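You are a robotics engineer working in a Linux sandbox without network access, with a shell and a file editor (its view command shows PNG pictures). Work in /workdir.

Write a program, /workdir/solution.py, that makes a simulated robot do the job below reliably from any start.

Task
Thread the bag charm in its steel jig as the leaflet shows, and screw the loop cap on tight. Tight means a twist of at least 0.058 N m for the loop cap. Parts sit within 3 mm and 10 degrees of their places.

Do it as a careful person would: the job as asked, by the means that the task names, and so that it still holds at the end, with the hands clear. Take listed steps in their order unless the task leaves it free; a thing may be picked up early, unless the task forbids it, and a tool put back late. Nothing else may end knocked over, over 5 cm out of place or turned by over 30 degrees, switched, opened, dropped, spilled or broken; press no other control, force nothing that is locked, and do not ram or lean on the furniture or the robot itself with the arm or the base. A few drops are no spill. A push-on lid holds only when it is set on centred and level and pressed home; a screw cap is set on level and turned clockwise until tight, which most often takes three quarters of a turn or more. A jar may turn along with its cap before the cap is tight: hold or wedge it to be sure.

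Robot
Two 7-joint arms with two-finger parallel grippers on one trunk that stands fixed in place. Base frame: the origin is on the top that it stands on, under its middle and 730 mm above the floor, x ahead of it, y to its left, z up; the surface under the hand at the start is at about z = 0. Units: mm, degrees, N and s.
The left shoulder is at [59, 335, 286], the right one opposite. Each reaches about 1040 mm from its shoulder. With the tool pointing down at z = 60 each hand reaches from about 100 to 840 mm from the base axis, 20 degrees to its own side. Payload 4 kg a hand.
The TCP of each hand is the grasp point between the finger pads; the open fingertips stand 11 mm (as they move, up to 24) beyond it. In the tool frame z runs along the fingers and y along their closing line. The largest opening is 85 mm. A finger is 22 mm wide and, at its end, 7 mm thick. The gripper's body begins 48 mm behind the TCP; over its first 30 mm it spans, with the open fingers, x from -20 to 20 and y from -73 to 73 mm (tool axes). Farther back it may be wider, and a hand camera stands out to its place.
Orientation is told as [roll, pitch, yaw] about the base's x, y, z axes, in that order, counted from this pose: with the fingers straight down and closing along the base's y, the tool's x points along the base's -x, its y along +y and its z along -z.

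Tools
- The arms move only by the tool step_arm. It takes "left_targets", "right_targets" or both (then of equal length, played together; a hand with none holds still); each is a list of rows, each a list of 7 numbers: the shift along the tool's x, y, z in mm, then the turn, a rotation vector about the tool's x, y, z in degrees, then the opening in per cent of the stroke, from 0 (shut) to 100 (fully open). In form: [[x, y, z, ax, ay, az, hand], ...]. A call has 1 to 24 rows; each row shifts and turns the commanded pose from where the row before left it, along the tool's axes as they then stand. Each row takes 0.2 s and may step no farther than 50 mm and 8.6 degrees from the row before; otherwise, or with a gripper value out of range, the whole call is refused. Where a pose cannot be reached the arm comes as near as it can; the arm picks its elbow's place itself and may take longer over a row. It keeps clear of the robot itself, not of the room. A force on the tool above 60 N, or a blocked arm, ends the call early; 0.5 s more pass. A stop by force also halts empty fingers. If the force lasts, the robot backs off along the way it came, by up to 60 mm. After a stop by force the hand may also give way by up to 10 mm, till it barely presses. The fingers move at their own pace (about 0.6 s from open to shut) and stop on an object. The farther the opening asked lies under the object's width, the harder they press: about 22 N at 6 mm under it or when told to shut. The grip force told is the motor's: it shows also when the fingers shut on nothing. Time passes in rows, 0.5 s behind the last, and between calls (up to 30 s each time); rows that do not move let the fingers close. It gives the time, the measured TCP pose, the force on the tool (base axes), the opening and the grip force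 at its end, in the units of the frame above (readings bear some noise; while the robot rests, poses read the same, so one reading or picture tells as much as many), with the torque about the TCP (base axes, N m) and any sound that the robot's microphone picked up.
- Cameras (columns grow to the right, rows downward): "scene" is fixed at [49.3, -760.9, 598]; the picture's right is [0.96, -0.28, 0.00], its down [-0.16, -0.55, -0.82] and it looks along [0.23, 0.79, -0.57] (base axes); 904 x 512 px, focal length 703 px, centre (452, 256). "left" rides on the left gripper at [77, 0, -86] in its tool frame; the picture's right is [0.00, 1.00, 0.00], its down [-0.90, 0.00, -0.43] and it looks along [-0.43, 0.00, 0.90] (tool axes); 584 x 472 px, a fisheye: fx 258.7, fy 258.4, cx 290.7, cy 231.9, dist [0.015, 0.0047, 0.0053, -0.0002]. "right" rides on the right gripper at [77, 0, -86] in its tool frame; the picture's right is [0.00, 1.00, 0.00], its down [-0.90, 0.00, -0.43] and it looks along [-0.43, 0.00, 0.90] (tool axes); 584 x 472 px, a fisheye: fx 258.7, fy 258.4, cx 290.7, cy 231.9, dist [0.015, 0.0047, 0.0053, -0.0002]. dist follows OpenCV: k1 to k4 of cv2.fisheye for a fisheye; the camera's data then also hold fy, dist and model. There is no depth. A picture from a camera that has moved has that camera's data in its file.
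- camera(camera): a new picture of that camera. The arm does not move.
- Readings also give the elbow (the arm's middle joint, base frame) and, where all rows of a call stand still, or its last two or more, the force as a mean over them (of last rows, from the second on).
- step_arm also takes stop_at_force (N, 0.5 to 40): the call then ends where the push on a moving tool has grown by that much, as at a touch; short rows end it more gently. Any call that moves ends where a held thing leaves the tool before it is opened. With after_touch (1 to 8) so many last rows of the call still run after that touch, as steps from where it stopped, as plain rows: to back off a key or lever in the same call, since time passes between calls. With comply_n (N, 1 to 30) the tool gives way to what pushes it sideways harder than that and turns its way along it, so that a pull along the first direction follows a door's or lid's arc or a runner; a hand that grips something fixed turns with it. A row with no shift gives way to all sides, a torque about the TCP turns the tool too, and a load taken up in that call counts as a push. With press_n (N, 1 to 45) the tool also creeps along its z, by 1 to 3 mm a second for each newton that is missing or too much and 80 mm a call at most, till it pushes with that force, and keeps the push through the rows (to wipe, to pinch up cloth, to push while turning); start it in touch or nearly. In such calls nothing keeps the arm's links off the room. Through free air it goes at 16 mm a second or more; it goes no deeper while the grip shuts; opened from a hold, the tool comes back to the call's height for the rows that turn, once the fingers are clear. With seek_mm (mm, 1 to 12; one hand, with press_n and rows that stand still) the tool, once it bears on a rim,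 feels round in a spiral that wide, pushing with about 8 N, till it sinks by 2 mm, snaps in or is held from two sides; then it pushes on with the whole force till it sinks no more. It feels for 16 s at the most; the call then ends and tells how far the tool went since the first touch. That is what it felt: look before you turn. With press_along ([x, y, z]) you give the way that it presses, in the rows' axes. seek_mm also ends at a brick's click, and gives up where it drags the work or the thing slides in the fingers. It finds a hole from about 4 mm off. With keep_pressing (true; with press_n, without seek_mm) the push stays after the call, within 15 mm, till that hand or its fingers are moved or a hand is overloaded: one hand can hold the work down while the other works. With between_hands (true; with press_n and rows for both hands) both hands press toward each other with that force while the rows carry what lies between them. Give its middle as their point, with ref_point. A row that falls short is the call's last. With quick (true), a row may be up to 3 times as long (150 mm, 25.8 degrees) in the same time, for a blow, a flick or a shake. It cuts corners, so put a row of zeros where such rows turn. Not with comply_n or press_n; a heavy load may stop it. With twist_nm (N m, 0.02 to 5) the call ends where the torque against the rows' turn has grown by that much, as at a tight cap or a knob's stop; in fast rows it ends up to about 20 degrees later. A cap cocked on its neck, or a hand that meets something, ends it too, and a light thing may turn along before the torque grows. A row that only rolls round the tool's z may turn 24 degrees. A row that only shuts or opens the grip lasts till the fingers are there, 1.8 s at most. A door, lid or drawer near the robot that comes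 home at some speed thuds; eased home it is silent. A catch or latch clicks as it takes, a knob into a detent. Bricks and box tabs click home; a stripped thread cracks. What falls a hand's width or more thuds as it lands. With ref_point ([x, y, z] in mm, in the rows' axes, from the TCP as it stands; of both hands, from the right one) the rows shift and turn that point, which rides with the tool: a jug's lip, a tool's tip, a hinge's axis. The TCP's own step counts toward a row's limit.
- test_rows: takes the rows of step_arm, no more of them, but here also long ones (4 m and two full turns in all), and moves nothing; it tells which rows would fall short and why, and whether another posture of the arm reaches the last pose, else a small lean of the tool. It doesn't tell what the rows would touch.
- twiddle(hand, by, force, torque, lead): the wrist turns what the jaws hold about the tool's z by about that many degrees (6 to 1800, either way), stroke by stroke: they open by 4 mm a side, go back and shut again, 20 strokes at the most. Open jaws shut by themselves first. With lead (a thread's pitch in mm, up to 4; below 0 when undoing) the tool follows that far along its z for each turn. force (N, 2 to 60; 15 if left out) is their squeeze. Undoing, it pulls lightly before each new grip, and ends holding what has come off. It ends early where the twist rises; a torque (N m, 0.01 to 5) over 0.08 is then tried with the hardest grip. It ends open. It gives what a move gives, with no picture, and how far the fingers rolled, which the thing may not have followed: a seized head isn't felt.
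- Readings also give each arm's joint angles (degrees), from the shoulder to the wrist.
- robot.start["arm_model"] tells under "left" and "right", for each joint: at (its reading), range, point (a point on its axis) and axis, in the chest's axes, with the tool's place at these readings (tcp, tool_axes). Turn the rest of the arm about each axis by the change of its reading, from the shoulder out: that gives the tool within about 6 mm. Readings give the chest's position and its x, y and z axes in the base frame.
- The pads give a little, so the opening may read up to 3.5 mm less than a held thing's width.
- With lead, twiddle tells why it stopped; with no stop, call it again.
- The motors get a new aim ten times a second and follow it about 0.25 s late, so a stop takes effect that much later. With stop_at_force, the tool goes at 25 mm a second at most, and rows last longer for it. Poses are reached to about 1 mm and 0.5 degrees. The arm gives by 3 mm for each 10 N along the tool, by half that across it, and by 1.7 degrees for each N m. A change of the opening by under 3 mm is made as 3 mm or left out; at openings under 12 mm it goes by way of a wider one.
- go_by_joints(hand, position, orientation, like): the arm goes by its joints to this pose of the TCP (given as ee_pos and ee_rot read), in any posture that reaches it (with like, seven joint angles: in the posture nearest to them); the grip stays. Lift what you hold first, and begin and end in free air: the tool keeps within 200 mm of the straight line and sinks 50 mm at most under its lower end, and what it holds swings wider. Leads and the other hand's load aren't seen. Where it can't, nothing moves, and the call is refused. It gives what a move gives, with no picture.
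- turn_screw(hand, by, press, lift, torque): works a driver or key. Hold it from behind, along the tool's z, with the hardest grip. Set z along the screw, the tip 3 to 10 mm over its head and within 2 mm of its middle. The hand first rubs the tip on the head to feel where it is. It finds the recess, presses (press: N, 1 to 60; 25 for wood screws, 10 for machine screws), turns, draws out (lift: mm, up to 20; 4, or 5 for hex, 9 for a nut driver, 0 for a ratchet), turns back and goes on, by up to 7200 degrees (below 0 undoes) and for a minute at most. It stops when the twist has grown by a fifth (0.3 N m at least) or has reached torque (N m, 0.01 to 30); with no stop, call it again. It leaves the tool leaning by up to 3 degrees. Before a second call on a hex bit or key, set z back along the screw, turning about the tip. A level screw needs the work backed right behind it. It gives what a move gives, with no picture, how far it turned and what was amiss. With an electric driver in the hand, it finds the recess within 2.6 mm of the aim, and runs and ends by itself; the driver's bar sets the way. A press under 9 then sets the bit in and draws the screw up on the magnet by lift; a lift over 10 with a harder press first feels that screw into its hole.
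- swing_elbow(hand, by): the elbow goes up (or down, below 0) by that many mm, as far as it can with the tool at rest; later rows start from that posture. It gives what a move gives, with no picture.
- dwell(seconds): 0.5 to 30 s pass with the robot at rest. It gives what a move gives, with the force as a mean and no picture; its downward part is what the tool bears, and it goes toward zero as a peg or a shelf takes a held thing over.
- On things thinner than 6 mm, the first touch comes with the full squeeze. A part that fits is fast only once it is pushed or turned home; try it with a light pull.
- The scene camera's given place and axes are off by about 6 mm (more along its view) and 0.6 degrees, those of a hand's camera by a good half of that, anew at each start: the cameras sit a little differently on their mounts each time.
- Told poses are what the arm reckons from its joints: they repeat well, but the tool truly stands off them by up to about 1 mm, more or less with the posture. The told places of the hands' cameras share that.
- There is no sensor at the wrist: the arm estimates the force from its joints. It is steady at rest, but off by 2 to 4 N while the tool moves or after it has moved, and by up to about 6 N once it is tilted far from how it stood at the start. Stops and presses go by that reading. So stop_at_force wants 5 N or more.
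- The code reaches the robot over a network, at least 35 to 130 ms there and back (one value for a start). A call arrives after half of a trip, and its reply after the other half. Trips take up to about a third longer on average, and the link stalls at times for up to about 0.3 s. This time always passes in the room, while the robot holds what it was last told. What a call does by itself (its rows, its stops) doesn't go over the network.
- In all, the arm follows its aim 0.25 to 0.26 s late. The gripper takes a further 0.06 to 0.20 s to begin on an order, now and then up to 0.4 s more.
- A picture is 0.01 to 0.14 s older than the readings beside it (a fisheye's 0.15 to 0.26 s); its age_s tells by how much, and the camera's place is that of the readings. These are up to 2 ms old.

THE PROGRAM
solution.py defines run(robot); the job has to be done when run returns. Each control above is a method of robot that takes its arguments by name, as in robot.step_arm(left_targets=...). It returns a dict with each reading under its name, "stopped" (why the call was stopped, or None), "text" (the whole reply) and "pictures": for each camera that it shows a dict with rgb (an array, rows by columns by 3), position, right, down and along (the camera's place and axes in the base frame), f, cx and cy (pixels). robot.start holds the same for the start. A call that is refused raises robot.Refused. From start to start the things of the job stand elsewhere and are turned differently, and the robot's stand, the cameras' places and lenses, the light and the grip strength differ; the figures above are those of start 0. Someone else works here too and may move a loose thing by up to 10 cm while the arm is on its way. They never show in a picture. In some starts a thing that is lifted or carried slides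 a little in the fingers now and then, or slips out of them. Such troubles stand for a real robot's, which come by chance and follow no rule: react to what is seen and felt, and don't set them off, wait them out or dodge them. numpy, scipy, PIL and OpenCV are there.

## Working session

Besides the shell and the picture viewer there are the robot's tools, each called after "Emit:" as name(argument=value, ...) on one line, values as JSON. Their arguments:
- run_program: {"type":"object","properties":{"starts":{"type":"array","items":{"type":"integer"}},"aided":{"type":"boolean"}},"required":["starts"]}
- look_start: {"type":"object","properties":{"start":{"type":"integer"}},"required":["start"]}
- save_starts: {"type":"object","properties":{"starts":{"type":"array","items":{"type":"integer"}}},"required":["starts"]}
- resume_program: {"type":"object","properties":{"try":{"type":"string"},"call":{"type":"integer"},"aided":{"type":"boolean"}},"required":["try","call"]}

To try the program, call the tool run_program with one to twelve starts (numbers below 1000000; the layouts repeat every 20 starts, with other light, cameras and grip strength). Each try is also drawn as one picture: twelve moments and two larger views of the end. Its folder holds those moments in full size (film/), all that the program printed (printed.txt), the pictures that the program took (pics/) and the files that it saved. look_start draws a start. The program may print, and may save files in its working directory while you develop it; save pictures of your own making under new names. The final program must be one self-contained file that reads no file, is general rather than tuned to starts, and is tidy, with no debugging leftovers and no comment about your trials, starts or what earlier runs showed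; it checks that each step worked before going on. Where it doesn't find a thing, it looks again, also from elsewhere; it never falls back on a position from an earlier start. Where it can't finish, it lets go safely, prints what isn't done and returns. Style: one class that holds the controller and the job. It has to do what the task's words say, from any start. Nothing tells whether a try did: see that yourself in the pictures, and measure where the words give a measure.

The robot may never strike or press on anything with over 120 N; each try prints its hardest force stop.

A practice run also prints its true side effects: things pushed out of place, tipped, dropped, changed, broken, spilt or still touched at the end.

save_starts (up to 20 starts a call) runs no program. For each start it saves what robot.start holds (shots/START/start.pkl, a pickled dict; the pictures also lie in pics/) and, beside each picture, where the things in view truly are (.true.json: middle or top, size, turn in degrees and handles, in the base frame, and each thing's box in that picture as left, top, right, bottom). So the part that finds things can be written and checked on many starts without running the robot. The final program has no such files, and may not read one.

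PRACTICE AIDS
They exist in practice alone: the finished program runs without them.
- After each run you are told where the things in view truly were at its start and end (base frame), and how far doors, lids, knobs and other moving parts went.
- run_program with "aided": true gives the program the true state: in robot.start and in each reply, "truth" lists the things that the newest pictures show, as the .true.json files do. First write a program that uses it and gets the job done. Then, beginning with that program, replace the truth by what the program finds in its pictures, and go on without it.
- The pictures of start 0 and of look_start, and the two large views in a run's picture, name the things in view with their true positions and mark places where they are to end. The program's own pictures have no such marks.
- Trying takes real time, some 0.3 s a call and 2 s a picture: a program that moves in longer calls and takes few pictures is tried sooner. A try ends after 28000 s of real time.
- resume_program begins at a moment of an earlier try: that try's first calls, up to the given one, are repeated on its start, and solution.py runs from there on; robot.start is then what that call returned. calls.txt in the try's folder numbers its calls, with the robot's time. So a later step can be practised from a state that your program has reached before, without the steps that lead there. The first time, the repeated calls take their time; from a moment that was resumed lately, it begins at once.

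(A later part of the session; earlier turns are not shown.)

View /workdir/v.png

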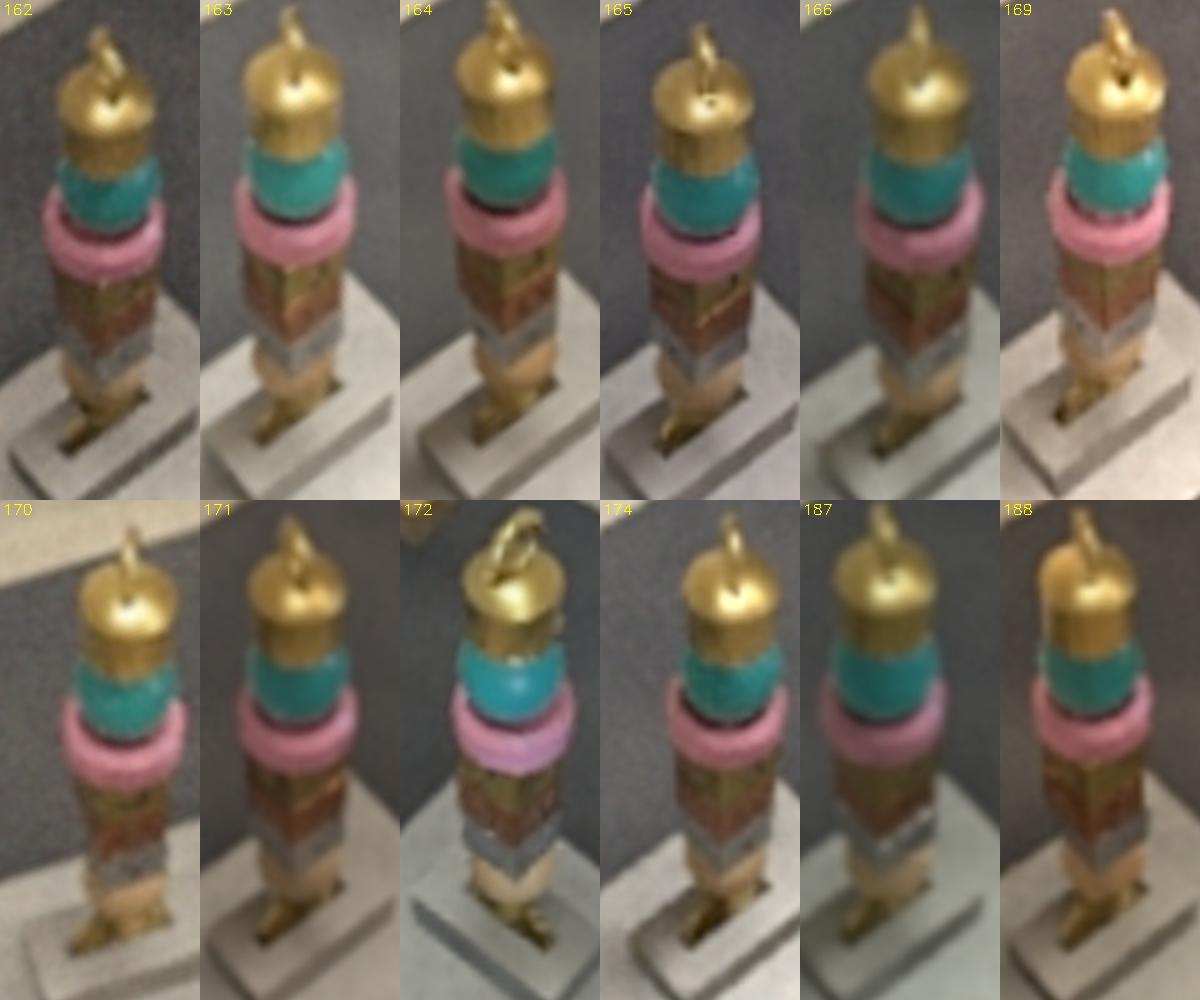

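```bash
cd /workdir && sed -n 420,860p solution.py
```

```text
        effort = abs(self.postures(hand, pos, axes)[0] - self.joints(hand)).max(1) / 150
        cost = cost + effort + self.rate_poses(hand, pos, axes, self.opening[hand])
        if np.isinf(cost.min()):
            raise OutOfReach(f"the {hand} hand cannot get there")
        return pos[cost.argmin()], axes[cost.argmin()]

    # ------------------------------------------------------------------ cameras

    def snap(self, hand):
        """A picture by a hand's camera at rest, as lightness and two hues, with all that places it."""
        self.state = self.robot.dwell(seconds=0.5)
        picture = self.robot.camera(camera=hand)["pictures"][hand]
        rgb = cv2.GaussianBlur(np.asarray(picture["rgb"], np.float32), (0, 0), 0.6)
        tones = np.log(rgb + 6) @ np.float32([[1 / 3, 1, 0], [1 / 3, -1, 1], [1 / 3, 0, -1]])
        view = Record(hand=hand, tones=tones, eye=np.array(picture["position"]), tool=self.pose(hand),
                      axes=np.stack([picture[key] for key in ("right", "down", "along")], 1), gap=self.gap(hand),
                      focal=np.array([picture["f"], picture["fy"]]), bend=np.array(picture["dist"]),
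                      centre=np.array([picture["cx"], picture["cy"]]))
        view.clear = self.clear_pixels(view)
        return view

    def look(self, hand, target, toward, distance, camera_side=(0, 0, 0)):
        """A picture of a target from about the given direction, in a list that is empty if out of reach."""
        self.park(self.other(hand))
        aside, options = frame(toward, (0.6, 0.8, 0.01)), []
        for off, around in [(0, 0)] + [(off, around) for off in (12, 26) for around in range(0, 360, 60)]:
            sight = -aside @ turn(Z, around) @ turn(Y, off) @ Z
            rolled = frame(sight, (0.6, 0.8, 0.01)) @ turn(Z, np.arange(0, 360, 30.0))
            for slant in (-8.0, 8.0, 24.0):
                for farther in (1.0, 1.35):
                    for axes in rolled @ turn(Y, slant):
                        cost = off / 12 + 5 * farther + 3 * axes[2, 2] - 3 * axes[:, 0] @ camera_side
                        options.append((target - sight * distance * farther - axes @ LENS, axes, cost))
        pos, axes, cost = map(np.array, zip(*options))
        any_opening = np.concatenate([self.tool_balls(gap) for gap in np.linspace(0, STROKE, 4)])
        cost[self.clearance(hand, self.carried(any_opening, pos, axes)).min(1) < 6] = np.inf
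        try:
            self.travel(hand, *self.easiest(hand, pos, axes, cost))
        except OutOfReach:
            return []
        if self.opening[hand] < STROKE:
            self.set_grip(hand, STROKE)
        return [self.snap(hand)]

    def clear_pixels(self, view):
        """One where a picture shows the room, zero on the lens's rim and on the hand's own fingers."""
        clear = np.zeros(view.tones.shape[:2], np.float32)
        cv2.circle(clear, (clear.shape[1] // 2, clear.shape[0] // 2), clear.shape[1] // 2 - 8, 1, -1)
        half, end = view.gap / 2, self.finger_end(view.gap)
        sections = [(11.5, half - 0.5, half + 8, end), (11.5, half - 0.5, half + 8, end - 10),
                    (11.5, half - 0.5, half + 20, end - 14), (14, half - 0.5, half + 36, end - 38),
                    (20, half / 2 - 2, half + 45, end - 52), (20, 0, 85, PALM - 20), (45, 0, 85, PALM - 40)]
        blocks = list(zip(sections, sections[1:])) + [((24, 0, 45, PALM + 3), sections[-1])]
        for side in (1, -1):
            for block in blocks:
                corners = np.array([(x, side * y, z) for w, *ys, z in block for x in (w, -w) for y in ys])
                pixels = self.project(view, view.tool[0] + corners @ view.tool[1].T)
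                cv2.fillConvexPoly(clear, cv2.convexHull(np.int32(pixels.round())), 0)
        return clear

    def project(self, view, points, lens=None):
        """The pixels that show points of the base frame."""
        lens = self.lens[view.hand] if lens is None else lens
        local = (points - view.eye - view.axes @ lens[:3]) @ (view.axes @ turn(lens[3:6], 1.0))
        aside = np.sqrt(local[..., 0] ** 2 + local[..., 1] ** 2) + 1e-9
        angle = np.minimum(np.arctan2(aside, local[..., 2]), 1.6)
        spread = angle * np.polyval([*view.bend[::-1], 1], angle ** 2)
        return view.centre + view.focal * local[..., :2] * (spread / aside)[..., None]

    @staticmethod
    def sample(image, pixels):
        return cv2.remap(image, np.float32(pixels), None, cv2.INTER_LINEAR)

    def known_edges(self, view, board):
        """Short pieces of the board's and the fingers' outlines, each with the dark side on its left."""
        x, y, yaw, growth = board
        axes, lines = turn(Z, yaw), []
        corners = (BOARD + (growth, growth, 0)) * [(1, -1, 1), (1, 1, 1), (-1, 1, 1), (-1, -1, 1)]
        eye = (view.eye - self.board.pos) @ self.board.axes
        for first, last in zip(corners, np.roll(corners, -1, 0)):
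            outward = unit(np.cross(last - first, Z))
            if eye @ outward < BOARD @ abs(outward) + 10:
                lines.append(np.linspace(first, last, 50)[1:-1] @ axes.T + (x, y, 0))
        half, end = view.gap / 2, self.finger_end(view.gap)
        for first, last in (((11, half + 1, end - 3.8), (11, half + 6, end - 3.8)),
                            ((-7, half + 0.1, end), (4, half + 0.1, end)),
                            ((-11, half, end - 24), (-11, half, end - 6))):
            for side in (1, -1):
                lines.append(view.tool[0] + np.linspace(first, last, 4)[::side] * (1, side, 1) @ view.tool[1].T)
        return np.concatenate([np.stack([line[:-1], line[1:]], 1) for line in lines])

    def edge_equations(self, view, values, reach):
        """What the known edges in a picture say of the lens and the board, as normal equations."""
        def drawn(values):
            return self.project(view, self.known_edges(view, values[6:]), values)

        ends = drawn(values)
        middles, normals = ends.mean(1), unit(ends[:, 1] - ends[:, 0])[:, ::-1] * (-1, 1)
        steps = np.arange(-reach, reach, 0.1)
        across = np.exp(self.sample(view.tones, middles[:, None] + steps[:, None] * normals[:, None])[..., 0])
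        rise = ndimage.gaussian_filter1d(across, 6, order=1)
        offsets = steps[rise.argmax(1)]
        good = (rise.max(1) > 0.8) & (self.sample(view.clear, [middles + (reach + 3) * normals])[0] > 0.9)
        slopes = np.transpose([((drawn(values + step).mean(1) - middles) * normals).sum(1) * 100
                               for step in np.eye(10) / 100])
        on_finger = (np.arange(len(ends)) >= len(ends) - 18)[:, None]
        pose_error = np.hstack([slopes[:, :6] * ~on_finger * (0.4, 0.4, 0.4, 0.08, 0.08, 0.08),
                                slopes[:, :3] * on_finger * 0.25])
        noise = np.where(good, 0.1 + reach / 20 + offsets ** 2, 1e9)
        weighted = np.linalg.solve(np.diag(noise) + pose_error @ pose_error.T, slopes).T
        return weighted @ np.column_stack([slopes, offsets + slopes @ values])

    def calibrate(self, views):
        """Finds how the hands' cameras truly sit, and where the board is, from edges of known shape."""
        guess = np.array([0] * 6 + [*self.board.pos[:2], heading(self.board.axes[:, 0]), -0.3])
        trust = np.array([4, 4, 8, 0.3, 0.3, 0.3, 15, 15, 3, 0.2]) ** -2.0
        for hand in HANDS:
            self.lens[hand] = guess
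            for reach in (22, 22, 14, 14, 8, 8, 5, 4, 3, 3):
                self.equations[hand] = np.column_stack([np.diag(trust), trust * guess])
                self.refine_lens(hand, [view for view in views if view.hand == hand], reach)
        x, y, yaw = np.mean([self.lens[hand][6:9] for hand in HANDS], 0)
        self.board = Record(pos=np.array([x, y, 0]), axes=turn(Z, yaw))

    def refine_lens(self, hand, views, reach=4):
        """Adds more pictures to the fit of a hand's camera."""
        self.equations[hand] += sum(self.edge_equations(view, self.lens[hand], reach) for view in views)
        self.lens[hand] = np.linalg.solve(self.equations[hand][:, :-1], self.equations[hand][:, -1])

    # ------------------------------------------------------------------ outlines of things

    @staticmethod
    def strokes(points, faces=(0, 0), radius=0.0, dark=0.0, weight=1.0):
        """Rows (middle, direction, two face normals, radius, dark inside) for an edge through the points."""
        points = np.asarray(points, float)
        rows = np.zeros((len(points) - 1, 14))
        rows[:, :3], rows[:, 3:6] = (points[1:] + points[:-1]) / 2, np.diff(points, axis=0) * weight
        rows[:, 6:9], rows[:, 9:12] = faces
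        rows[:, 12:] = radius, dark
        return rows

    @staticmethod
    def circle(radius, z, count=16):
        return turn(Z, np.linspace(0, 360, count + 1)) @ (radius, 0, z)

    @staticmethod
    def turned(rows, axes):
        return np.column_stack([(rows[:, :12].reshape(-1, 4, 3) @ axes.T).reshape(-1, 12), rows[:, 12:]])

    def tube(self, points, radius, **options):
        """The outline of a round rod through the points."""
        return np.concatenate([self.strokes(points[::way], radius=radius, **options) for way in (1, -1)])

    def rim(self, radius, z, face, slope=0.0, **options):
        """A round edge between a face (None for the mantle) and a surface that leans by the slope."""
        rows = self.strokes(self.circle(radius, z, 20), **options)
        outward = unit(rows[:, :3] * (1, 1, 0))
        rows[:, 6:9], rows[:, 9:12] = outward if face is None else face, unit(outward + slope * Z)
        return rows

    def box(self, half, low, high, step, **options):
        """The edges of an upright block."""
        rows = []
        corners = np.array([(1, -1, 0), (1, 1, 0), (-1, 1, 0), (-1, -1, 0)]) * (*half, 0)
        for first, last in zip(corners, np.roll(corners, -1, 0)):
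            along = unit(last - first)
            edges = ((first + high * Z, last + high * Z, Z), (first + low * Z, last + low * Z, -Z),
                     (last + low * Z, last + high * Z, along))
            for start, end, face in edges[:3 if high > low else 1]:
                points = np.linspace(start, end, int(np.linalg.norm(end - start) / step) + 2)
                rows.append(self.strokes(points, (np.cross(along, Z), face), **options))
        return np.concatenate(rows)

    def outline(self, name):
        """The edges that a thing can show, in its own frame, with z along its hole."""
        if name == "leaflet":
            corners = np.array([(0, 210, 8), (0, 210, 305), (0, -210, 305), (0, -210, 8)])
            return np.concatenate([self.strokes(np.linspace(first, last, 20), dark=1)
                                   for first, last in zip(corners, np.roll(corners, -1, 0))])
        if name == "jig":
            return np.concatenate([self.box((30, 40), BOARD[2], PLATE_TOP, 12),
                                   self.box((9.5, 19.5), PLATE_TOP, JIG_TOP, 8),
                                   self.box((2.1, 11.7), JIG_TOP, JIG_TOP, 5)])
        if name == "rod":
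            bare = np.outer(np.linspace(self.filled() + 1, BAR_LENGTH, 20), Z)
            below = self.rim(6, COLLAR_TOP, Z)
            if self.done[1:]:
                below = self.outline(self.done[-1])
                below[:, 2] += self.filled() - PARTS[self.done[-1]].height / 2
                below[:, 3:6] /= 4
            return np.concatenate([self.tube(bare, 1.6), self.rim(1.6, BAR_LENGTH, Z), below])
        if name == BAR:
            side = np.column_stack([np.zeros(8), (0, 4, 8, 11, 11, 11, 11, 7), (0, 0, 0, 3, 9, 15, 21, 25)])
            rows = np.concatenate([self.outline("rod"), self.strokes(side), self.strokes(side * (1, -1, 1)),
                                   self.tube(np.outer((27, 31, 35), Z), 6)])
            rows[:, 2] -= BAR_LENGTH / 2
            return rows
        part = PARTS[name]
        radius, top = part.width / 2, part.height / 2
        hole = self.strokes(self.circle(2.7, top - 0.3, 12), (Z, Z), dark=1, weight=1.5)
        rows = [self.turned(hole, DOWN)] + [hole] * (part.shape != "cap")
        if part.shape == "ball":
            spokes = Rotation.create_group("I").apply(unit((1, 0.3, 0.1)))
            rows += [self.strokes([-spoke / 2, spoke / 2], radius=radius) for spoke in spokes]
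        elif part.shape == "disc":
            rows.append(self.tube(np.outer(np.linspace(-3, 3, 3), Z), radius))
            for end in (1, -1):
                rows += [self.rim(radius, end * (top - 2), None, end), self.rim(radius - 2, end * top, end * Z, end)]
        elif part.shape == "cube":
            rows.append(self.box((radius, radius), -top, top, 4))
            for line in LETTERS[part.letter]:
                drawn = self.tube([(radius, *point) for point in line], 0.7, faces=(X, X), dark=1)
                rows += [self.turned(drawn, axes) for axes in turn(Z, np.arange(0, 360, 90.0))]
        else:
            rows += [self.tube(np.outer(np.linspace(-6, 4, 5), Z), radius), self.rim(radius - 0.3, 5, Z),
                     self.rim(radius - 0.3, -top, -Z), self.tube(self.circle(5, 0)[:, [0, 2, 1]] + 11.5 * Z, 1.2)]
        return np.concatenate(rows)

    def evidence(self, outline, view, pos, axes, reach=0.6, behind_fingers=True):
        """For many poses, how plainly a picture shows each edge of an outline, and how much each counts."""
        sight = unit(np.einsum("hi,hij->hj", view.eye - pos - axes @ outline[:, :3].mean(0), axes))
        across = np.cross(outline[:, 3:6], sight[:, None])
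        length = np.sqrt(np.einsum("hni,hni->hn", across, across)) + 1e-9
        facing = np.maximum(sight @ outline[:, 6:9].T, sight @ outline[:, 9:12].T)
        weight = length * np.clip(1.8 * facing + ~outline[:, 6:9].any(1), 0, 1)
        tones = []
        for side in (-reach, reach):
            points = outline[:, :3] + across * ((outline[:, 12] + side) / length)[..., None]
            pixels = self.project(view, pos[:, None] + points @ np.swapaxes(axes, 1, 2))
            tones.append(self.sample(view.tones, pixels))
        step = (tones[1] - tones[0]) * np.float32([1, 2, 2])
        contrast = np.where(outline[:, 13] > 0, step[..., 0], np.sqrt(np.einsum("hni,hni->hn", step, step)) - 0.04)
        if behind_fingers:
            weight = weight * self.sample(view.clear, pixels)
        return np.arcsinh(contrast / 0.1), weight

    def match(self, outline, views, pos, axes, reach=0.6, **options):
        """For many poses, how well the pictures bear out an outline."""
        total = count = 0
        for view in views:
            shown, weight = self.evidence(outline, view, pos, axes, reach, **options)
            total, count = total + (shown * weight).sum(1), count + weight.sum(1)
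        return total / (count + 10)

    def search(self, score, pos, axes, shifts, turns, rounds=10, scale=1.0):
        """The best pose near the given ones: rounds of ever smaller random shifts and turns (as rows)."""
        pos, axes = np.reshape(pos, (-1, 3)), np.reshape(axes, (-1, 3, 3))
        for index in range(rounds):
            marks = np.concatenate([score(pos[i:i + 300], axes[i:i + 300], 0.5 + 0.7 * scale)
                                    for i in range(0, len(pos), 300)])
            kept = np.argsort(-marks)[:max(40 >> index, 3)]
            if index == rounds - 1:
                return Record(pos=pos[kept[0]], axes=axes[kept[0]], mark=marks[kept[0]])
            picks = np.resize(kept, max(600 >> index, 150))
            steps = scale * self.random.normal(size=(len(picks), len(shifts) + len(turns)))
            steps *= (self.random.random(steps.shape) < 0.45) & (np.arange(len(picks)) >= len(kept))[:, None]
            pos = pos[picks] + steps[:, :len(shifts)] @ shifts
            axes = turn(steps[:, len(shifts):] @ turns, 1.0) @ axes[picks]
            scale *= 0.75

    @staticmethod
    def ways_up(part):
        """The axes with which a part can rest on a level floor, but for its yaw."""
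        lying = list(turn(X, 90.0) @ turn(Z, np.arange(0, 360, 30.0)))
        ways = {"cube": Rotation.create_group("O").as_matrix(), "bar": lying[3::6] * 5 + [np.eye(3)],
                "cap": [np.eye(3), lying[0]] * 4 + lying}
        return np.array(ways.get(part.shape, [np.eye(3), DOWN] * 12 + lying))

    @staticmethod
    def bulk(name, thing):
        return thing.pos + PARTS[name].bulk * thing.axes[..., 2]

    @staticmethod
    def spine(name):
        """Points along a part's axis, in its own frame, that lie near all of it."""
        reach = max(PARTS[name].height / 2 - 8, 0)
        return np.outer(np.linspace(-reach, reach, int(reach / 7) + 1), Z)

    def fit_part(self, name, views, near):
        """The pose of a loose part whose bulk lies near a place."""
        part, outline, count = PARTS[name], self.outline(name), 12000 if name == BAR else 3000
        ways_up, lowest = self.ways_up(part), min(part.width, part.height) / 2

        def score(pos, axes, reach):
            up = abs(axes[:, 2])
            level = {"cube": up.max(1), "ball": up[:, 2], "disc": up[:, 2]}.get(
                part.shape, np.maximum(up[:, 2], np.hypot(up[:, 0], up[:, 1])))
            skew = np.minimum(np.arccos(np.minimum(level, 1)), 0.15) * (name != BAR)
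            sunk = np.maximum(self.floor(pos) + lowest - 1 - pos[:, 2], 0)
            return self.match(outline, views, pos, axes, reach) - 0.5 * skew - 0.1 * sunk

        pos = near + self.random.normal(size=(count, 3)) * 2.5
        axes = turn(Z, self.random.uniform(0, 360, count)) @ self.random.choice(ways_up, count)
        leaning = np.arange(count) % 4 == 0
        pos[:, 2] = self.floor(pos) + max(lowest, 5) + leaning * self.random.uniform(0, 6, count)
        swing = 120 / max(part.width, part.height)
        axes = turn(self.random.normal(size=(count, 3)) * (10 + 2.5 * swing) * leaning[:, None], 1.0) @ axes
        found = self.search(score, pos - part.bulk * axes[:, :, 2], axes, np.eye(3), np.eye(3) * (1 + swing), rounds=6)
        others = {"cube": found.axes @ ways_up}.get(part.shape, found.axes @ turn(Z, np.arange(0, 180, 10.0)))
        if part.shape in ("ball", "disc"):
            others = Rotation.random(1500, random_state=self.random).as_matrix()
        places = found.pos + np.outer(np.arange(-21, 22, 1.5) if name == BAR else 0, found.axes[:, 2])
        pos, axes = zip(*product(places, [found.axes, *others, np.eye(3)]))
        found = self.search(score, pos, axes, np.eye(3), found.axes.T * [[1 + swing], [1 + swing], [10]], scale=0.5)
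        upright = abs(found.axes[2, 2])
        resting = self.floor(found.pos) + (part.height if upright > 0.9 else part.width) / 2
        if abs(found.pos[2] - resting) < 2 and (upright > 0.99 or upright < 0.1) and name != BAR:
            found.pos[2] = resting
        return found

    def refit(self, name, views, guess, shifts, turns, count=600, **options):
        """The pose that the pictures show near a guess; shifts and turns (as rows) are its usual errors."""
        outline, shifts, turns = self.outline(name), np.array(shifts), np.array(turns)
        per_shift, per_turn = np.linalg.pinv(shifts), np.linalg.pinv(turns)

        def score(pos, axes, reach):
            spin = np.degrees(np.cross(guess.axes.T, np.swapaxes(axes, 1, 2)).sum(1) / 2)
            error = np.hstack([(pos - guess.pos) @ per_shift, spin @ per_turn])
            return self.match(outline, views, pos, axes, reach, **options) - 0.03 * np.log1p(error ** 2).sum(1)

        pos = guess.pos + 2 * self.random.normal(size=(count, len(shifts))) @ shifts
        axes = turn(2 * self.random.normal(size=(count, len(turns))) @ turns, 1.0) @ guess.axes
        return self.search(score, pos, axes, shifts, turns, rounds=9, scale=0.8)

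    # ------------------------------------------------------------------ finding things

    def find_board(self, view):
        """The dark rectangle of the board's size in a picture, or None."""
        cell = 2.5
        grid = np.stack(np.meshgrid(np.arange(40, 700, cell), np.arange(-500, 500, cell), BOARD[2]), -1)[:, :, 0]
        pixels = self.project(view, grid)
        light, seen = self.sample(view.tones, pixels)[..., 0], self.sample(view.clear, pixels) > 0.9
        best, least = None, 45.0
        for darker in (0.3, 0.45, 0.6, 0.8):
            dark = np.uint8(seen & (light < np.percentile(light[seen], 60) - darker))
            dark = cv2.morphologyEx(dark, cv2.MORPH_OPEN, np.ones((9, 9)))
            for outline in cv2.findContours(dark, cv2.RETR_EXTERNAL, cv2.CHAIN_APPROX_SIMPLE)[0]:
                middle, size, yaw = cv2.minAreaRect(outline)
                yaw = (yaw + 90 * (size[0] > size[1]) + 90) % 180 - 90
                misfit = abs(np.sort(size) * cell - 2 * BOARD[:2]).sum()
                if misfit < least:
                    best, least = Record(pos=np.array([*grid[0, 0, :2] + cell * np.array(middle), 0]),
                                         axes=turn(Z, yaw)), misfit
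        return best

    def find_leaflet(self, views):
        """Finds the white sheet that leans behind the board."""
        places = self.random.uniform((110, -120, 0), (230, 120, 0), (8000, 3))
        axes = self.board.axes @ turn(Z, self.random.uniform(-15, 15, len(places))) @ turn(Y, LEAFLET_LEAN)
        self.leaflet = self.search(partial(self.match, self.outline("leaflet"), views),
                                   self.board.pos + places @ self.board.axes.T, axes,
                                   np.array([X, Y]) / 2, np.array([Z]) / 6, rounds=5, scale=8)

    def find_jig(self, views, guess):
        """Finds the jig near a guess, or else wherever it may have been moved, and with it the bar that it holds."""
        found = self.refit("jig", views, guess, [2 * X, 2 * Y], [3 * Z])
        if found.mark < 0.8:
            found = self.search(partial(self.match, self.outline("jig"), views),
                                guess.pos + self.random.uniform(-105, 105, (20000, 3)) * (1, 1, 0),
                                guess.axes @ turn(Z, self.random.uniform(-35, 35, 20000)),
                                np.array([X, Y]), np.array([1.5 * Z]), scale=3)
        if found.mark < 0.7:
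            raise Lost("the jig does not stand on the work board")
        self.jig = found
        if BAR in self.done:
            self.bar = self.bar_in_jig()

    def lay_out_map(self):
        """A grid of 2 mm on the table and the board, over all the room where parts may lie."""
        local = np.stack(np.meshgrid(np.arange(-400, 260, 2.0), np.arange(-580, 510, 2.0), 0.0), -1)[:, :, 0]
        grid = self.board.pos + local @ self.board.axes.T
        grid[..., 2] = self.floor(grid)
        self.map = Record(grid=grid, seen=0.0, marks=dict.fromkeys(HUES, 0.0))

    def learn_table(self, hand, views):
        """Takes the table's hue in a hand's pictures as that camera's white."""
        grid = self.map.grid
        table = grid[(grid[..., 2] == 0) & (np.linalg.norm(grid - self.board.pos, axis=-1) < 260)][None, ::5]
        hues = [self.sample(view.tones, pixels)[self.sample(view.clear, pixels) > 0.9]
                for view in views for pixels in [self.project(view, table)]]
        self.table_hue[hand] = np.median(np.concatenate(hues), 0)[1:]

    def likeness(self, colour, hand, tones):
        """How near the tones come to a colour, from zero to one."""
        hue, hues = np.array(HUES[colour]), tones[..., 1:] - self.table_hue[hand]
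        if colour == "aluminium":
            return np.exp(-(np.linalg.norm(hues - hue, axis=-1) / 0.13) ** 4)
        strength = np.clip(hues @ hue / (hue @ hue), 0.8, 1.2)
        off = np.linalg.norm(hues - strength[..., None] * hue, axis=-1) / (0.04 + 0.12 * np.linalg.norm(hue))
        return np.exp(-off ** 2)

    def mask_fixed(self, view):
        """Leaves the leaflet's print, the standing bar and its beads out of what a picture tells of loose parts."""
        sheet = np.maximum(self.outline("leaflet")[:, :3], (0, -np.inf, 35))
        cv2.fillPoly(view.clear, [np.int32(self.project(view, self.leaflet.pos + sheet @ self.leaflet.axes.T))], 0)
        for radius, height in ((10, self.filled()), (3, BAR_LENGTH)) if self.bar else ():
            rings = np.vstack([self.circle(radius, z) for z in np.linspace(0, height, 4)])
            pixels = self.project(view, self.bar.pos + rings @ self.bar.axes.T)
            cv2.fillConvexPoly(view.clear, cv2.convexHull(np.int32(pixels.round())), 0)

    def remember(self, view):
        """Enters a picture in the map: blobs of each colour, and for grey parts their dark hole."""
        self.mask_fixed(view)
        grid = self.map.grid
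        pixels, sight = self.project(view, grid + 11 * Z), view.eye - grid
        tones, weight = self.sample(view.tones, pixels), ndimage.minimum_filter(self.sample(view.clear, pixels), 7)
        weight *= np.minimum(250 ** 2 * sight[..., 2] / np.linalg.norm(sight, axis=-1) ** 3, 1) ** 2
        self.map.seen += weight * (1 - self.map.seen / 2)
        for colour, marks in self.map.marks.items():
            if colour == "aluminium":
                light = self.sample(view.tones, self.project(view, grid + 13 * Z))[..., 0]
                lines = np.ones((1, 5)), np.ones((5, 1)), np.eye(5), np.eye(5)[::-1]
                around = np.min([cv2.morphologyEx(light, cv2.MORPH_CLOSE, np.uint8(line)) for line in lines], 0)
                alike = cv2.GaussianBlur(np.minimum(around - light, 0.4), (0, 0), 1.2) / 0.2
                alike *= self.likeness(colour, view.hand, cv2.blur(tones, (7, 7)))
            else:
                alike = self.likeness(colour, view.hand, tones)
                alike = 1.5 * (cv2.GaussianBlur(alike, (0, 0), 2) - cv2.GaussianBlur(alike, (0, 0), 7))
            self.map.marks[colour] = marks + weight * (np.sqrt(np.maximum(alike, 0)) - marks / 2)

    def fade_map(self, kept):
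        self.map.seen *= kept
        for marks in self.map.marks.values():
            marks *= kept

    def forget(self, place):
        """Clears the map where a part has been taken up or laid down."""
        self.fade_map(np.linalg.norm((self.map.grid - place)[..., :2], axis=-1) > 18)

    def renew_map(self):
        """Looks over the whole work area again, as things may have moved."""
        views = self.look_around()
        self.find_jig(views, self.jig)
        if np.linalg.norm(self.jig.pos - self.on_board(JIG_AT)) > 3:
            self.calibrate(views)
        self.fade_map(0.1)
        for view in views:
            self.remember(view)

    def spots(self, colour):
        """The places where the map shows a loose part of a colour, the likeliest first."""
```

```bash
cd /workdir && sed -n 860,1270p solution.py
```

```text
        """The places where the map shows a loose part of a colour, the likeliest first."""
        marks = (self.map.marks[colour] / (self.map.seen + 0.05)) ** 2
        peaks = (marks == ndimage.maximum_filter(marks, 11)) & (marks > 0.05)
        places, marks = self.map.grid[peaks] + 8 * Z, marks[peaks]
        marks *= (places[:, 0] > -150) & (self.distances(places, self.fixtures()).min(1) > 0)
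        fittings = [(self.on_board(HOLDER_AT), (14, 23), 0.15 if colour == "wood" else 0.5)]
        fittings += [(self.on_board((x, y, 0)), (4, 4), 0.3) for x, y in PINS]
        if colour == "aluminium":
            fittings += [(self.jig.pos, (34, 44), 0.6), (self.jig.pos, (12, 22), 0.25)]
        for middle, reach, share in fittings:
            marks *= np.where((abs((places - middle) @ self.board.axes)[:, :2] < reach).all(1), share, 1)
        return [Record(pos=places[i], mark=marks[i]) for i in np.argsort(-marks) if marks[i] > 0.05]

    def look_around(self):
        """Pictures of the whole work area by both hands, from different heights and sides."""
        return [view for hand in HANDS for x, y, distance, (ahead, aside) in (
                    (50, 200, 320, (1, 0)), (-40, 240, 250, (0, -1)), (-50, 0, 230, (0, 1)), (-150, 150, 310, (-1, 0)))
                for view in self.look(hand, self.on_board((x, y * SIDE[hand], 0)), Z, distance,
                                      (ahead, aside * SIDE[hand], 0))]

    def look_closely(self, hand, place):
        """Pictures of a place from three sides, past the jig and the robot's stand; they also go into the map and
        the lens's fit."""
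        away, spread, slant = place - self.jig.pos, 120, (0.6, 0, 0.8)
        first = heading(away) if np.linalg.norm(away) < 100 else 180 * (place[0] > 250)
        if np.linalg.norm(place) < 90:
            first, spread, slant = heading(place), 50, (0.75, 0, 0.65)
        views = [view for way in turn(Z, first + self.random.uniform(-15, 15) + spread * np.arange(-1, 2))
                 for view in self.look(hand, place, way @ slant, 150)]
        for view in views:
            self.refine_lens(hand, [view])
            self.remember(view)
        return views

    def share_of(self, colour, views, place):
        """How much of what the pictures show round a place has a colour."""
        inside = place + 5 * Rotation.create_group("I").apply(unit((1, 0.3, 0.1)))[None]
        return np.mean([self.likeness(colour, view.hand, self.sample(view.tones, self.project(view, inside)))
                        for view in views])

    def shows(self, name, views, found):
        """Whether a fitted outline is plain to see, and filled with the part's colour."""
        part = PARTS[name]
        return found.mark > 0.85 * part.contrast and self.share_of(part.colour, views, self.bulk(name, found)) > 0.1

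    def likeliest_place(self, name, least, tried):
        """The best spot on the map for a part that has not been tried yet, or None."""
        def promise(spot):
            known = {other for other, place in self.last_seen.items() if np.linalg.norm(spot.pos - place) < 15}
            return spot.mark * (3 if name in known else 1 if known.isdisjoint(LOOK_ALIKES.get(name, [])) else 0.3)

        spots = [spot for spot in self.spots(PARTS[name].colour)
                 if promise(spot) > least and all(np.linalg.norm(spot.pos - place) > 10 for place in tried)]
        return max(spots, key=promise).pos if spots else None

    def locate(self, name):
        """The pose of a loose part, and the hand that has seen it. Each round of the search asks less."""
        for least, favour in ((0.25, 0), (0.12, 0.1), (0.05, 0.25)):
            tried = []
            while len(tried) < 6 and (place := self.likeliest_place(name, least, tried)) is not None:
                tried.append(place)
                hand = "left" if place[1] > 0 else "right"
                views = self.look_closely(hand, place)
                near = [spot.pos for spot in self.spots(PARTS[name].colour) if np.linalg.norm(spot.pos - place) < 15]
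                if near and len(views) > 1:
                    fits = {kind: self.fit_part(kind, views, near[0]) for kind in [name] + LOOK_ALIKES.get(name, [])}
                    kind = max(fits, key=lambda kind: fits[kind].mark / PARTS[kind].contrast + favour * (kind == name))
                    if self.shows(kind, views, fits[kind]):
                        self.last_seen[kind] = self.bulk(kind, fits[kind])
                        if kind == name:
                            return fits[kind], hand
            self.renew_map()
        raise Lost(f"the {name} is nowhere to be seen")

    # ------------------------------------------------------------------ planning grasps

    def floor(self, pos):
        """The height of what a part at this place lies on."""
        on_board = (abs((pos - self.board.pos) @ self.board.axes)[..., :2] < BOARD[:2]).all(-1)
        on_plate = (abs((pos - self.jig.pos) @ self.jig.axes)[..., :2] < (30, 40)).all(-1)
        return np.where(on_plate, PLATE_TOP, np.where(on_board, BOARD[2], 0.0))

    def clutter(self, name=None, thing=None):
        """The places of all loose parts on the map, but for the given one."""
        places = np.array([spot.pos for colour in HUES for spot in self.spots(colour) if spot.mark > 0.2] + [-1000 * Z])
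        return places[cdist(places, thing.pos + self.spine(name) @ thing.axes.T).min(1) > 13] if thing else places

    def closing_lines(self, part, thing):
        """The lines along which the fingers can close on a part, each with the part's width there."""
        axis = thing.axes[:, 2]
        if part.shape == "cube":
            lines = [sign * thing.axes[:, i] for i in (0, 1) for sign in (1, -1) if abs(thing.axes[2, i]) < 0.75]
        elif abs(axis[2]) > 0.97:
            lines = (thing.axes @ turn(Z, np.arange(0, 360, 15.0)))[:, :, 0]
        else:
            lines = list(turn(axis, np.array([0, 180, 20, -20, 160, 200.0])) @ unit(np.cross(axis, Z)))
            if part.shape == "ball":
                lines += [line for line in turn(Z, np.arange(0, 360, 22.5)) @ lines[0] if 0.13 < abs(line @ axis) < 0.8]
        by_its_ends = part.shape not in ("cap", "bar") and abs(axis[2]) < 0.5
        return [(line, part.width) for line in lines] + [(axis, part.height), (-axis, part.height)] * int(by_its_ends)

    def grasps(self, name, thing):
        """The ways to take a part with the fingers clear of all else; seat is the part's place in the tool."""
        part, found = PARTS[name], []
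        rise = min(thing.pos[2] - self.floor(thing.pos), 9.0) - 1.5
        for line, width in self.closing_lines(part, thing):
            plumb = unit(line * line[2] - Z)
            for pitch in (0.0, 7.0, -7.0, 15.0, -15.0, 30.0, -30.0, 45.0, -45.0, 55.0, -55.0):
                axes = frame(plumb, np.cross(line, plumb)) @ turn(Y, pitch)
                sin, cos = np.sin(np.radians(abs(pitch))), np.cos(np.radians(pitch))
                for less, aside, spare in product((0.0, 1.5, 3.0), (0.0, 7.0, 17.0 if pitch else -7.0), (16.0, 6.0)):
                    inward = 6 * max(1 - abs(pitch) / 45, 0) + aside
                    depth = (rise - less - inward * sin) / (sin + cos)
                    across = (PAD_HALF - depth - inward) * -np.sign(axes[2, 0]) if pitch else aside
                    seat = np.array([across, 0.0, PAD_END - depth])
                    cost = abs(pitch) / 20 + less / 1.5 + abs(aside) / 7 + (16 - spare) / 8 + 6 * abs(line[2])
                    if depth < (2.5 if part.shape == "ball" else 1.0) or pitch and aside:
                        cost += SHAKY + 3 * (8 - depth)
                    if cost < SHAKY or abs(pitch) > 20 and depth > (-2.5 if part.shape == "disc" else -7):
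                        found.append(Record(pos=thing.pos - axes @ seat, axes=axes, seat=seat, cost=cost,
                                            width=width, gap=width + spare))
        if not found:
            return []
        balls = {(width, gap): np.concatenate([self.finger_balls(gap + 1), self.finger_balls(width)])
                 for width, gap in {(grasp.width, grasp.gap) for grasp in found}}
        swept = np.concatenate([self.carried(balls[grasp.width, grasp.gap], grasp.pos, grasp.axes) for grasp in found])
        room = self.clearance(HANDS[0], swept)[:, :-1].min(1)
        loose = np.min([(np.linalg.norm(swept[..., :3] - place, axis=2) - swept[..., 3]).min(1)
                        for place in self.clutter(name, thing)], 0)
        for grasp, distance in zip(found, loose):
            grasp.cost += max(15 - distance, 0) ** 2 / 4
        return [grasp for grasp, free in zip(found, room) if free > 1.1]

    def seat_on_bar(self, name):
        """Where the next part's middle belongs."""
        return self.jig.pos + Z * (SLOT_FLOOR + self.filled() * (name != BAR) + PARTS[name].height / 2)

    def best_delivery(self, hand, name, held):
        """The cost and tool axes of the best way down the bar for a part with this pose in the tool."""
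        part = PARTS[name]
        yaws = np.arange(0, 360, {"cube": 90.0, "bar": 180.0}.get(part.shape, 10.0))
        goals = self.jig.axes @ turn(Z, yaws)
        cost = {CAP: (((yaws - LOOP_YAW + 90) % 180 - 90) / 10) ** 2, BAR: yaws / 45}.get(name, 0 * yaws)
        if part.reversible:
            goals, cost = np.concatenate([goals, goals @ DOWN]), np.tile(cost, 2)
        axes = goals @ held.axes.T
        cost = np.minimum(cost, 1.5 * DETOUR) + (np.degrees(np.arccos(np.clip(-axes[:, 2, 2], -1, 1))) / 35) ** 2
        cost += 4 * np.maximum(0.7 - axes[:, 2] @ unit(LENS - held.pos), 0)
        axes, cost = axes[axes[:, 2, 2] < -0.3], cost[axes[:, 2, 2] < -0.3]
        if not len(axes) or abs(held.axes[1, 2]) > 0.08:
            return np.inf, None
        above, aside = self.jig.pos + (SLOT_FLOOR + BAR_LENGTH + 35) * Z, 45 * axes[:, :, 1]
        behind = above - 30 * axes[:, :, 2] * (1, 1, 0) * (1 - axes[:, 2, 2:] ** 2)
        low, high, *sights = (self.rate_poses(hand, place - axes @ held.pos, axes, part.width + 16, with_bar=False)
                              for place in (self.seat_on_bar(name), above, behind + aside, behind - aside))
        cost += (low + high + np.min(sights, 0) + np.isinf(sights).any(0) * 3) / 3
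        return cost.min(), axes[cost.argmin()]

    def grasps_in_reach(self, name, thing, hands=HANDS, whim=0):
        """The grasps that an arm can make, the best first; whim varies their order."""
        grasps, plans = self.grasps(name, thing), []
        pos, axes = np.array([grasp.pos for grasp in grasps]), np.array([grasp.axes for grasp in grasps])
        for hand in hands if grasps else ():
            reach = np.max([self.rate_poses(hand, place, axes, PARTS[name].width + 16, fingers=False)
                            for place in (pos, pos - 35 * axes[:, :, 2], pos + 25 * Z)], axis=0)
            plans += [Record(**{**vars(grasp), "cost": grasp.cost + cost + whim * self.random.random()}, hand=hand)
                      for grasp, cost in zip(grasps, reach)]
        return sorted(plans + [Record(cost=np.inf)], key=attrgetter("cost"))

    def plan_pick(self, name, thing, hands, whim):
        """The grasp that is best for taking a part and then threading it, or laying it down for a better grasp, or
        else for dragging it into the open."""
        plans, best, known = self.grasps_in_reach(name, thing, hands, whim), Record(cost=np.inf), {}
        for onward, least in ((self.best_delivery, 0), (partial(self.best_set_down, near=thing.pos), DETOUR)):
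            for plan in plans:
                if plan.cost + least >= min(best.cost, SHAKY):
                    break
                held = Record(pos=plan.seat, axes=plan.axes.T @ thing.axes)
                key = (least, plan.hand, *np.round(held.axes[:, 2] * (6 if least else 12)))
                if key not in known:
                    known[key] = onward(plan.hand, name, held)[0]
                if plan.cost + known[key] < best.cost:
                    best = Record(**{**vars(plan), "cost": plan.cost + known[key]})
        for plan in plans:
            if SHAKY < plan.cost < best.cost:
                plan.way = self.free_drag(plan, self.floor(thing.pos))
                length = np.linalg.norm(plan.way)
                plan.cost += max(25 - length, 0) / 2 if length > 7 else np.inf
                best = min(best, plan, key=attrgetter("cost"))
        return best

    def free_drag(self, grasp, floor):
        """How far a part can be drawn toward the wrist before it, the fingers or the hand would meet something."""
        ways = np.outer(np.arange(0, -41, -2.5), grasp.axes[:, 2] * (1, 1, 0))
        balls = np.vstack([self.finger_balls(grasp.width), self.finger_balls(grasp.gap), (*grasp.seat, 10)])
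        swept = self.carried(balls, grasp.pos + ways, grasp.axes)
        room = self.room_beside(swept[..., :3], floor).reshape(len(ways), -1) - balls[:, 3]
        clear = (room > np.minimum(room[0] - 0.1, 1)).all(1)
        for back in (0, 35 * grasp.axes[:, 2]):
            clear &= np.isfinite(self.rate_poses(grasp.hand, grasp.pos + ways - back, [grasp.axes] * len(ways),
                                                 grasp.gap, fingers=False))
        return ways[np.argmin([*clear[1:], False])]

    def free_places(self, near):
        """Places with much room round them, on the table or on the board, the nearest first."""
        places = self.map.grid[::18, ::18].reshape(-1, 3)
        local = abs((places - self.board.pos) @ self.board.axes)[:, :2]
        free = (abs((local - BOARD[:2]).max(1)) > 32) & (local < (200, 290)).all(1)
        free &= self.distances(places + 50 * Z, self.obstacles(True)).min(1) > 49
        free &= cdist(places, self.clutter()).min(1) > 50
        return sorted(places[free], key=lambda place: np.linalg.norm(place - near))

    def best_set_down(self, hand, name, held, near):
        """The cost of laying a held part on a free place, upright or else handy for the next grasp, and some tool
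        poses for it, the best first."""
        part, places, options = PARTS[name], self.free_places(near), []
        tips, yaws = self.finger_balls(part.width), np.arange(0, 90 if part.shape == "cube" else 360, 30.0)
        for way_up, yawed in product(np.unique(self.ways_up(part), axis=0), turn(Z, yaws)):
            goal = yawed @ way_up
            axes, top = goal @ held.axes.T, goal[:, 2] * (-1 if part.reversible and goal[2, 2] < -0.5 else 1)
            if axes[2, 2] < -0.42:
                rest = (part.height if abs(top[2]) > 0.5 else max(part.width, 12)) / 2 + 0.5
                drop = max((tips[:, 3] - (tips[:, :3] - held.pos) @ axes[2]).max() + 1 - rest, 0)
                steps = 2 if abs(top[2]) < 0.5 else 1 if top[2] > 0 and name != BAR else 4
                cost = steps * DETOUR + 3 * (1 + axes[2, 2]) + drop / 5
                side = top if abs(top[2]) < 0.5 else goal[:, 0]
                again = frame(-Z - side * (top[2] < 0.5), side)
                options += [(place + (rest + drop) * Z, axes, again, cost + rank / 15)
                            for rank, place in enumerate(places[:24] + places[24::3])]
        if not options:
            return np.inf, []
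        middles, axes, again, cost = map(np.array, zip(*options))
        pos, clutter = middles - axes @ held.pos, self.clutter()
        cost += np.max([self.rate_poses(hand, place, axes, part.width + 16, fingers=False)
                        for place in (pos, pos - 35 * axes[:, :, 2], pos + 25 * Z)], axis=0)
        regrasps = [self.rate_poses(hand, middles - 20 * again[:, :, 2], again @ turn(Z, roll), 30, fingers=False)
                    for roll in (0.0, 180.0)]
        cost += np.minimum(np.minimum(*regrasps), DETOUR) + self.random.random(len(cost)) / 2
        for point in self.spine(name):
            places = middles + axes @ held.axes @ point
            crowded = cdist(places, clutter).min(1) < 28
            crowded |= self.distances(places + 20 * Z, self.obstacles(True)).min(1) < 24
            cost += DETOUR * (crowded | (self.floor(places) != self.floor(middles)))
        return cost.min(), [(pos[i], axes[i]) for i in np.argsort(cost)[:30:3] if np.isfinite(cost[i])]

    def room_beside(self, points, floor):
        """How far points are from all that stands higher than a floor."""
        stands = [high[2] > floor for *_, high in self.obstacles(True)] + [True, True, False]
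        balls = np.insert(np.reshape(points, (-1, 1, 3)), 3, 0, axis=2)
        return self.clearance(HANDS[0], balls)[:, stands].min(1)

    def plan_nudge(self, name, thing, whim):
        """The stroke of shut fingertips that best pushes a part out of a tight spot."""
        floor, middle = self.floor(thing.pos), self.bulk(name, thing) * (1, 1, 0)
        top, tips = 2 * thing.pos[2] - floor, self.finger_balls(3)
        leans, cants, rolls, heights, asides = np.transpose(list(product(
            (0, 20, -12, -25, -45), (0, 25, -25, 38, -38, 50, -50), (0, 180), (floor + 2, top - 3.7, top - 2.7),
            (0, 7, -7))))
        cants *= self.random.uniform(0.88, 1.12, len(cants))
        tilts = turn(X, -leans) @ turn(Y, cants) @ turn(Z, rolls) @ DOWN
        ends = heights + abs(tilts[:, 2, :2]) @ (PAD_HALF, 8.5)
        offsets = np.outer(asides, X) + np.outer(ends, Z) - PAD_END * tilts[:, :, 2]
        # The stroke starts with all of the fingers that is lower than the part's top still behind the part.
        _, ahead, up, radii = self.carried(tips, offsets, tilts).T
        sections = radii ** 2 - np.maximum(up - top - 1, 0) ** 2
        offsets[:, 1] -= 14 + (ahead + np.sqrt(abs(sections))).max(0, initial=10, where=sections >= 0)
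        bites = top - ends - asides * np.sin(np.radians(cants))
        awkward = (leans / 20) ** 2 + (cants / 20) ** 2 + abs(asides) / 3 + np.maximum(8 - bites, 0) ** 2 / 3
        clutter, strokes = self.clutter(name, thing), [Record(cost=np.inf)]
        for yawed in turn(Z, np.arange(0, 360, 15.0)):
            way, axes, starts = yawed[:, 1], yawed @ tilts, middle + offsets @ yawed.T
            path = middle + np.outer(np.linspace(0, 28, 8), way) + (floor + 4) * Z
            *room, overhead = self.room_beside([*path, path[-1] + 80 * Z], floor)
            if min(room) < min(room[0] - 0.5, 12):
                continue
            cost = awkward + max(26 - cdist(np.vstack([path, path - 22 * way]), clutter).min(), 0)
            cost += 6 * (self.floor(path[-1] + 12 * way) != floor) - min(room[-1], 30) / 3 - min(overhead, 110) / 10
            cost += max(np.linalg.norm(path[-1] - self.board.pos) - 220, 0) / 6 + (1 + 4 * whim) * self.random.random()
            pushed = Record(pos=thing.pos + 28 * way + (self.floor(path[-1]) - floor) * Z, axes=thing.axes)
            cost += min(self.grasps_in_reach(name, pushed)[0].cost, 30) / 2
            swept = self.carried(tips, starts, axes)[..., :3]
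            free = np.min([self.room_beside(swept + along * way, floor).reshape(len(axes), -1)
                           for along in np.linspace(0, 38, 6)], axis=(0, 2))
            cost += 3 * np.maximum(2.5 - free, 0)
            for hand in HANDS:
                good = np.flatnonzero((free > 0.8) & (bites > -1))
                reach = np.max([self.rate_poses(hand, starts[good] + by, axes[good], 3, fingers=False)
                                for back in (0, 40 * axes[good, :, 2]) for by in (-back, 38 * way - back)], axis=0)
                strokes += [Record(hand=hand, pos=starts[i], axes=axes[i], way=38 * way, cost=total)
                            for i, total in zip(good, cost[good] + reach)]
        return min(strokes, key=attrgetter("cost"))

    # ------------------------------------------------------------------ the job

    def survey(self):
        """Finds the board, the leaflet and the jig, fits both cameras and maps the loose parts."""
        for hand in HANDS:
            self.park(hand)
        views = [self.snap(hand) for hand in HANDS]
        self.board = next(filter(None, map(self.find_board, views)), None)
        for hand in HANDS:
            if not self.board:
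                views += self.look(hand, 290 * X, Z, 480)
                self.board = self.find_board(views[-1])
        if not self.board:
            raise Lost("the work board is nowhere to be seen")
        self.find_leaflet(views)
        self.bar = self.bar_in_holder()
        views += self.look_around()
        self.calibrate(views)
        self.find_leaflet(views)
        self.find_jig(views[2:], Record(pos=self.on_board(JIG_AT), axes=self.board.axes))
        self.lay_out_map()
        for hand in HANDS:
            self.learn_table(hand, [view for view in views if view.hand == hand])
        for view in views:
            self.remember(view)

    def bar_in_holder(self):
        return Record(pos=self.on_board(HOLDER_AT + BOARD[2] * Z), axes=self.board.axes)

    def bar_in_jig(self):
        return Record(pos=self.jig.pos + SLOT_FLOOR * Z, axes=self.jig.axes)

    def sight_bar(self, hand, pos, axes):
        """Two pictures, from far apart, of what is under the fingers at a tool pose; the tool ends at that pose."""
        steps = np.array(list(product((65, 45, 25, 0, -25, -45, -65), (30, 0, -20, -40, -60), (0, 25))))
        places = pos + steps @ [axes[:, 1], axes[:, 2] * (1, 1, 0), Z]
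        balls = np.vstack([self.tool_balls(self.gap(hand)), (0, 0, 18, 14)])
        balls, sights = balls[balls[:, 2] > PALM], unit((pos - 35 * Z - places) @ axes + 18 * Z - LENS)
        past = (np.linalg.norm(np.cross(balls[:, :3] - LENS, sights[:, None]), axis=2) - balls[:, 3]).min(1)
        views, last = [], pos
        for _ in range(2):
            cost = np.maximum(14 - past, 0) ** 2 / 16 + steps[:, 2] / 8 - abs((places - last) @ axes[:, 1]) / 10
            last = self.easiest(hand, places, [axes] * len(places), cost)[0]
            self.travel(hand, last, axes)
            views.append(self.snap(hand))
        self.travel(hand, pos, axes)
        return views

    def fit_bar(self, views, foot):
        """How the standing bar leans."""
        return self.refit("rod", views, Record(pos=foot, axes=self.jig.axes), [0.1 * X, 0.1 * Y], [0.6 * X, 0.8 * Y])

    def fit_jig(self, views):
        found = self.refit("jig", views, self.jig, [0.7 * X, 0.7 * Y], [Z])
        if found.mark > 1.1:
            self.jig = found

    def keep_hold(self, hand):
        """Checks that there is still something between the fingers."""
        if self.gap(hand) < 1.5:
            raise Failed("the part has slipped from the fingers")

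    def peck(self, hand, name, held, place, sinks):
        """Lowers a held part until it meets its mate, which should be when its middle is at the place. Gives how far
        the tool was off its aim, or None if the part has sunk in by one of the given depths. The camera cannot tell
        how far along its line of sight a part sits in the fingers, but the height of a miss does."""
        axes = self.aim[hand][1]
        pos = place - axes @ held.pos
        self.slide(hand, np.array([*pos[:2], min(self.aim[hand][0][2], pos[2] + 11)]), step=5)
        self.slide(hand, pos - 11 * Z, step=1, stop_at_force=6)
        self.keep_hold(hand)
        off = self.pose(hand)[0] - pos
        if sinks[0] < -off[2] < sinks[1]:
            return None
        sight = axes @ unit(LENS - self.bulk(name, held)) if abs(off[2]) > 2 else Z
        early = off[2] if off[2] > -8 else 0.0
        held.pos = held.pos - early * np.array([*sight[:2] / max(sight[2], 0.7), 1]) @ axes
        self.slide(hand, pos + (5 + max(early, 0)) * Z, step=5)
        return off * (1, 1, 0)

    def feel_in(self, hand, name, held, place, tries):
        """Tries a held part on its mate at the likeliest spots round a place. Tells whether it has sunk in."""
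        play, sinks = {BAR: (0.8, (7, 20)), CAP: (1.3, (3, 8))}.get(name, (1.3, (7, 20)))
        level = frame(Z, np.cross(self.aim[hand][1][:, 1], Z))
        offsets = play / 3 * np.stack(np.meshgrid(*[np.arange(-12, 13)] * 2, 0), -1)[:, :, 0]
        chance, lag = (1 + (((offsets @ level)[..., :2] / (1.2, 0.9)) ** 2).sum(-1)) ** -2, 0
        for _ in range(tries):
            aim = offsets.reshape(-1, 3)[ndimage.gaussian_filter(chance, 1.7, mode="constant").argmax()] - lag
            off = self.peck(hand, name, held, place + aim, sinks)
            if off is None:
                return True
            chance *= 1 - 0.95 * np.exp(-(np.linalg.norm(offsets - aim - off, axis=-1) / play) ** 4)
            lag = (lag + off) / 2
        return False

    def take_up(self, hand, name, held, height):
        """Lifts the part that the fingers have shut on."""
        self.load[hand] = np.array([(*held.pos + held.axes @ point, 12) for point in self.spine(name)])
        self.shift(hand, height * Z, step=8)
        self.keep_hold(hand)

    def draw_bar(self):
        """Takes the bar from its holder by the tip. Gives the hand and the bar's pose in the tool."""
        foot, grip = self.bar_in_holder().pos, (BAR_LENGTH - 6) * Z
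        places = [base + grip + lift * Z for base in (foot, self.jig.pos + SLOT_FLOOR * Z) for lift in (0, 50)]
        hand, axes = min(product(HANDS, self.board.axes @ turn(Z, np.array([90.0, -90.0])) @ DOWN),
                         key=lambda way: self.rate_poses(way[0], places, [way[1]] * 4, 30, with_bar=False).sum())
        self.park(self.other(hand))
        self.set_grip(hand, 40)
        self.bar = bar = self.fit_bar(self.sight_bar(hand, places[1], axes), foot)
        if bar.mark > 0.7 and self.slide(hand, foot + bar.axes @ grip * (0, 1, 1), stop_at_force=8):
            self.set_grip(hand, 0)
        if not 1.5 < self.gap(hand) < 6:
            self.bar = None
            raise Failed("it does not stand in its holder")
        plumb = frame(bar.axes[:, 2] * (0, 1, 1), self.board.axes[:, 0])
        held = Record(pos=(bar.pos + BAR_LENGTH / 2 * plumb[:, 2] - self.pose(hand)[0]) @ axes * (1, 0, 1),
                      axes=axes.T @ plumb)
        self.take_up(hand, BAR, held, 45)
```

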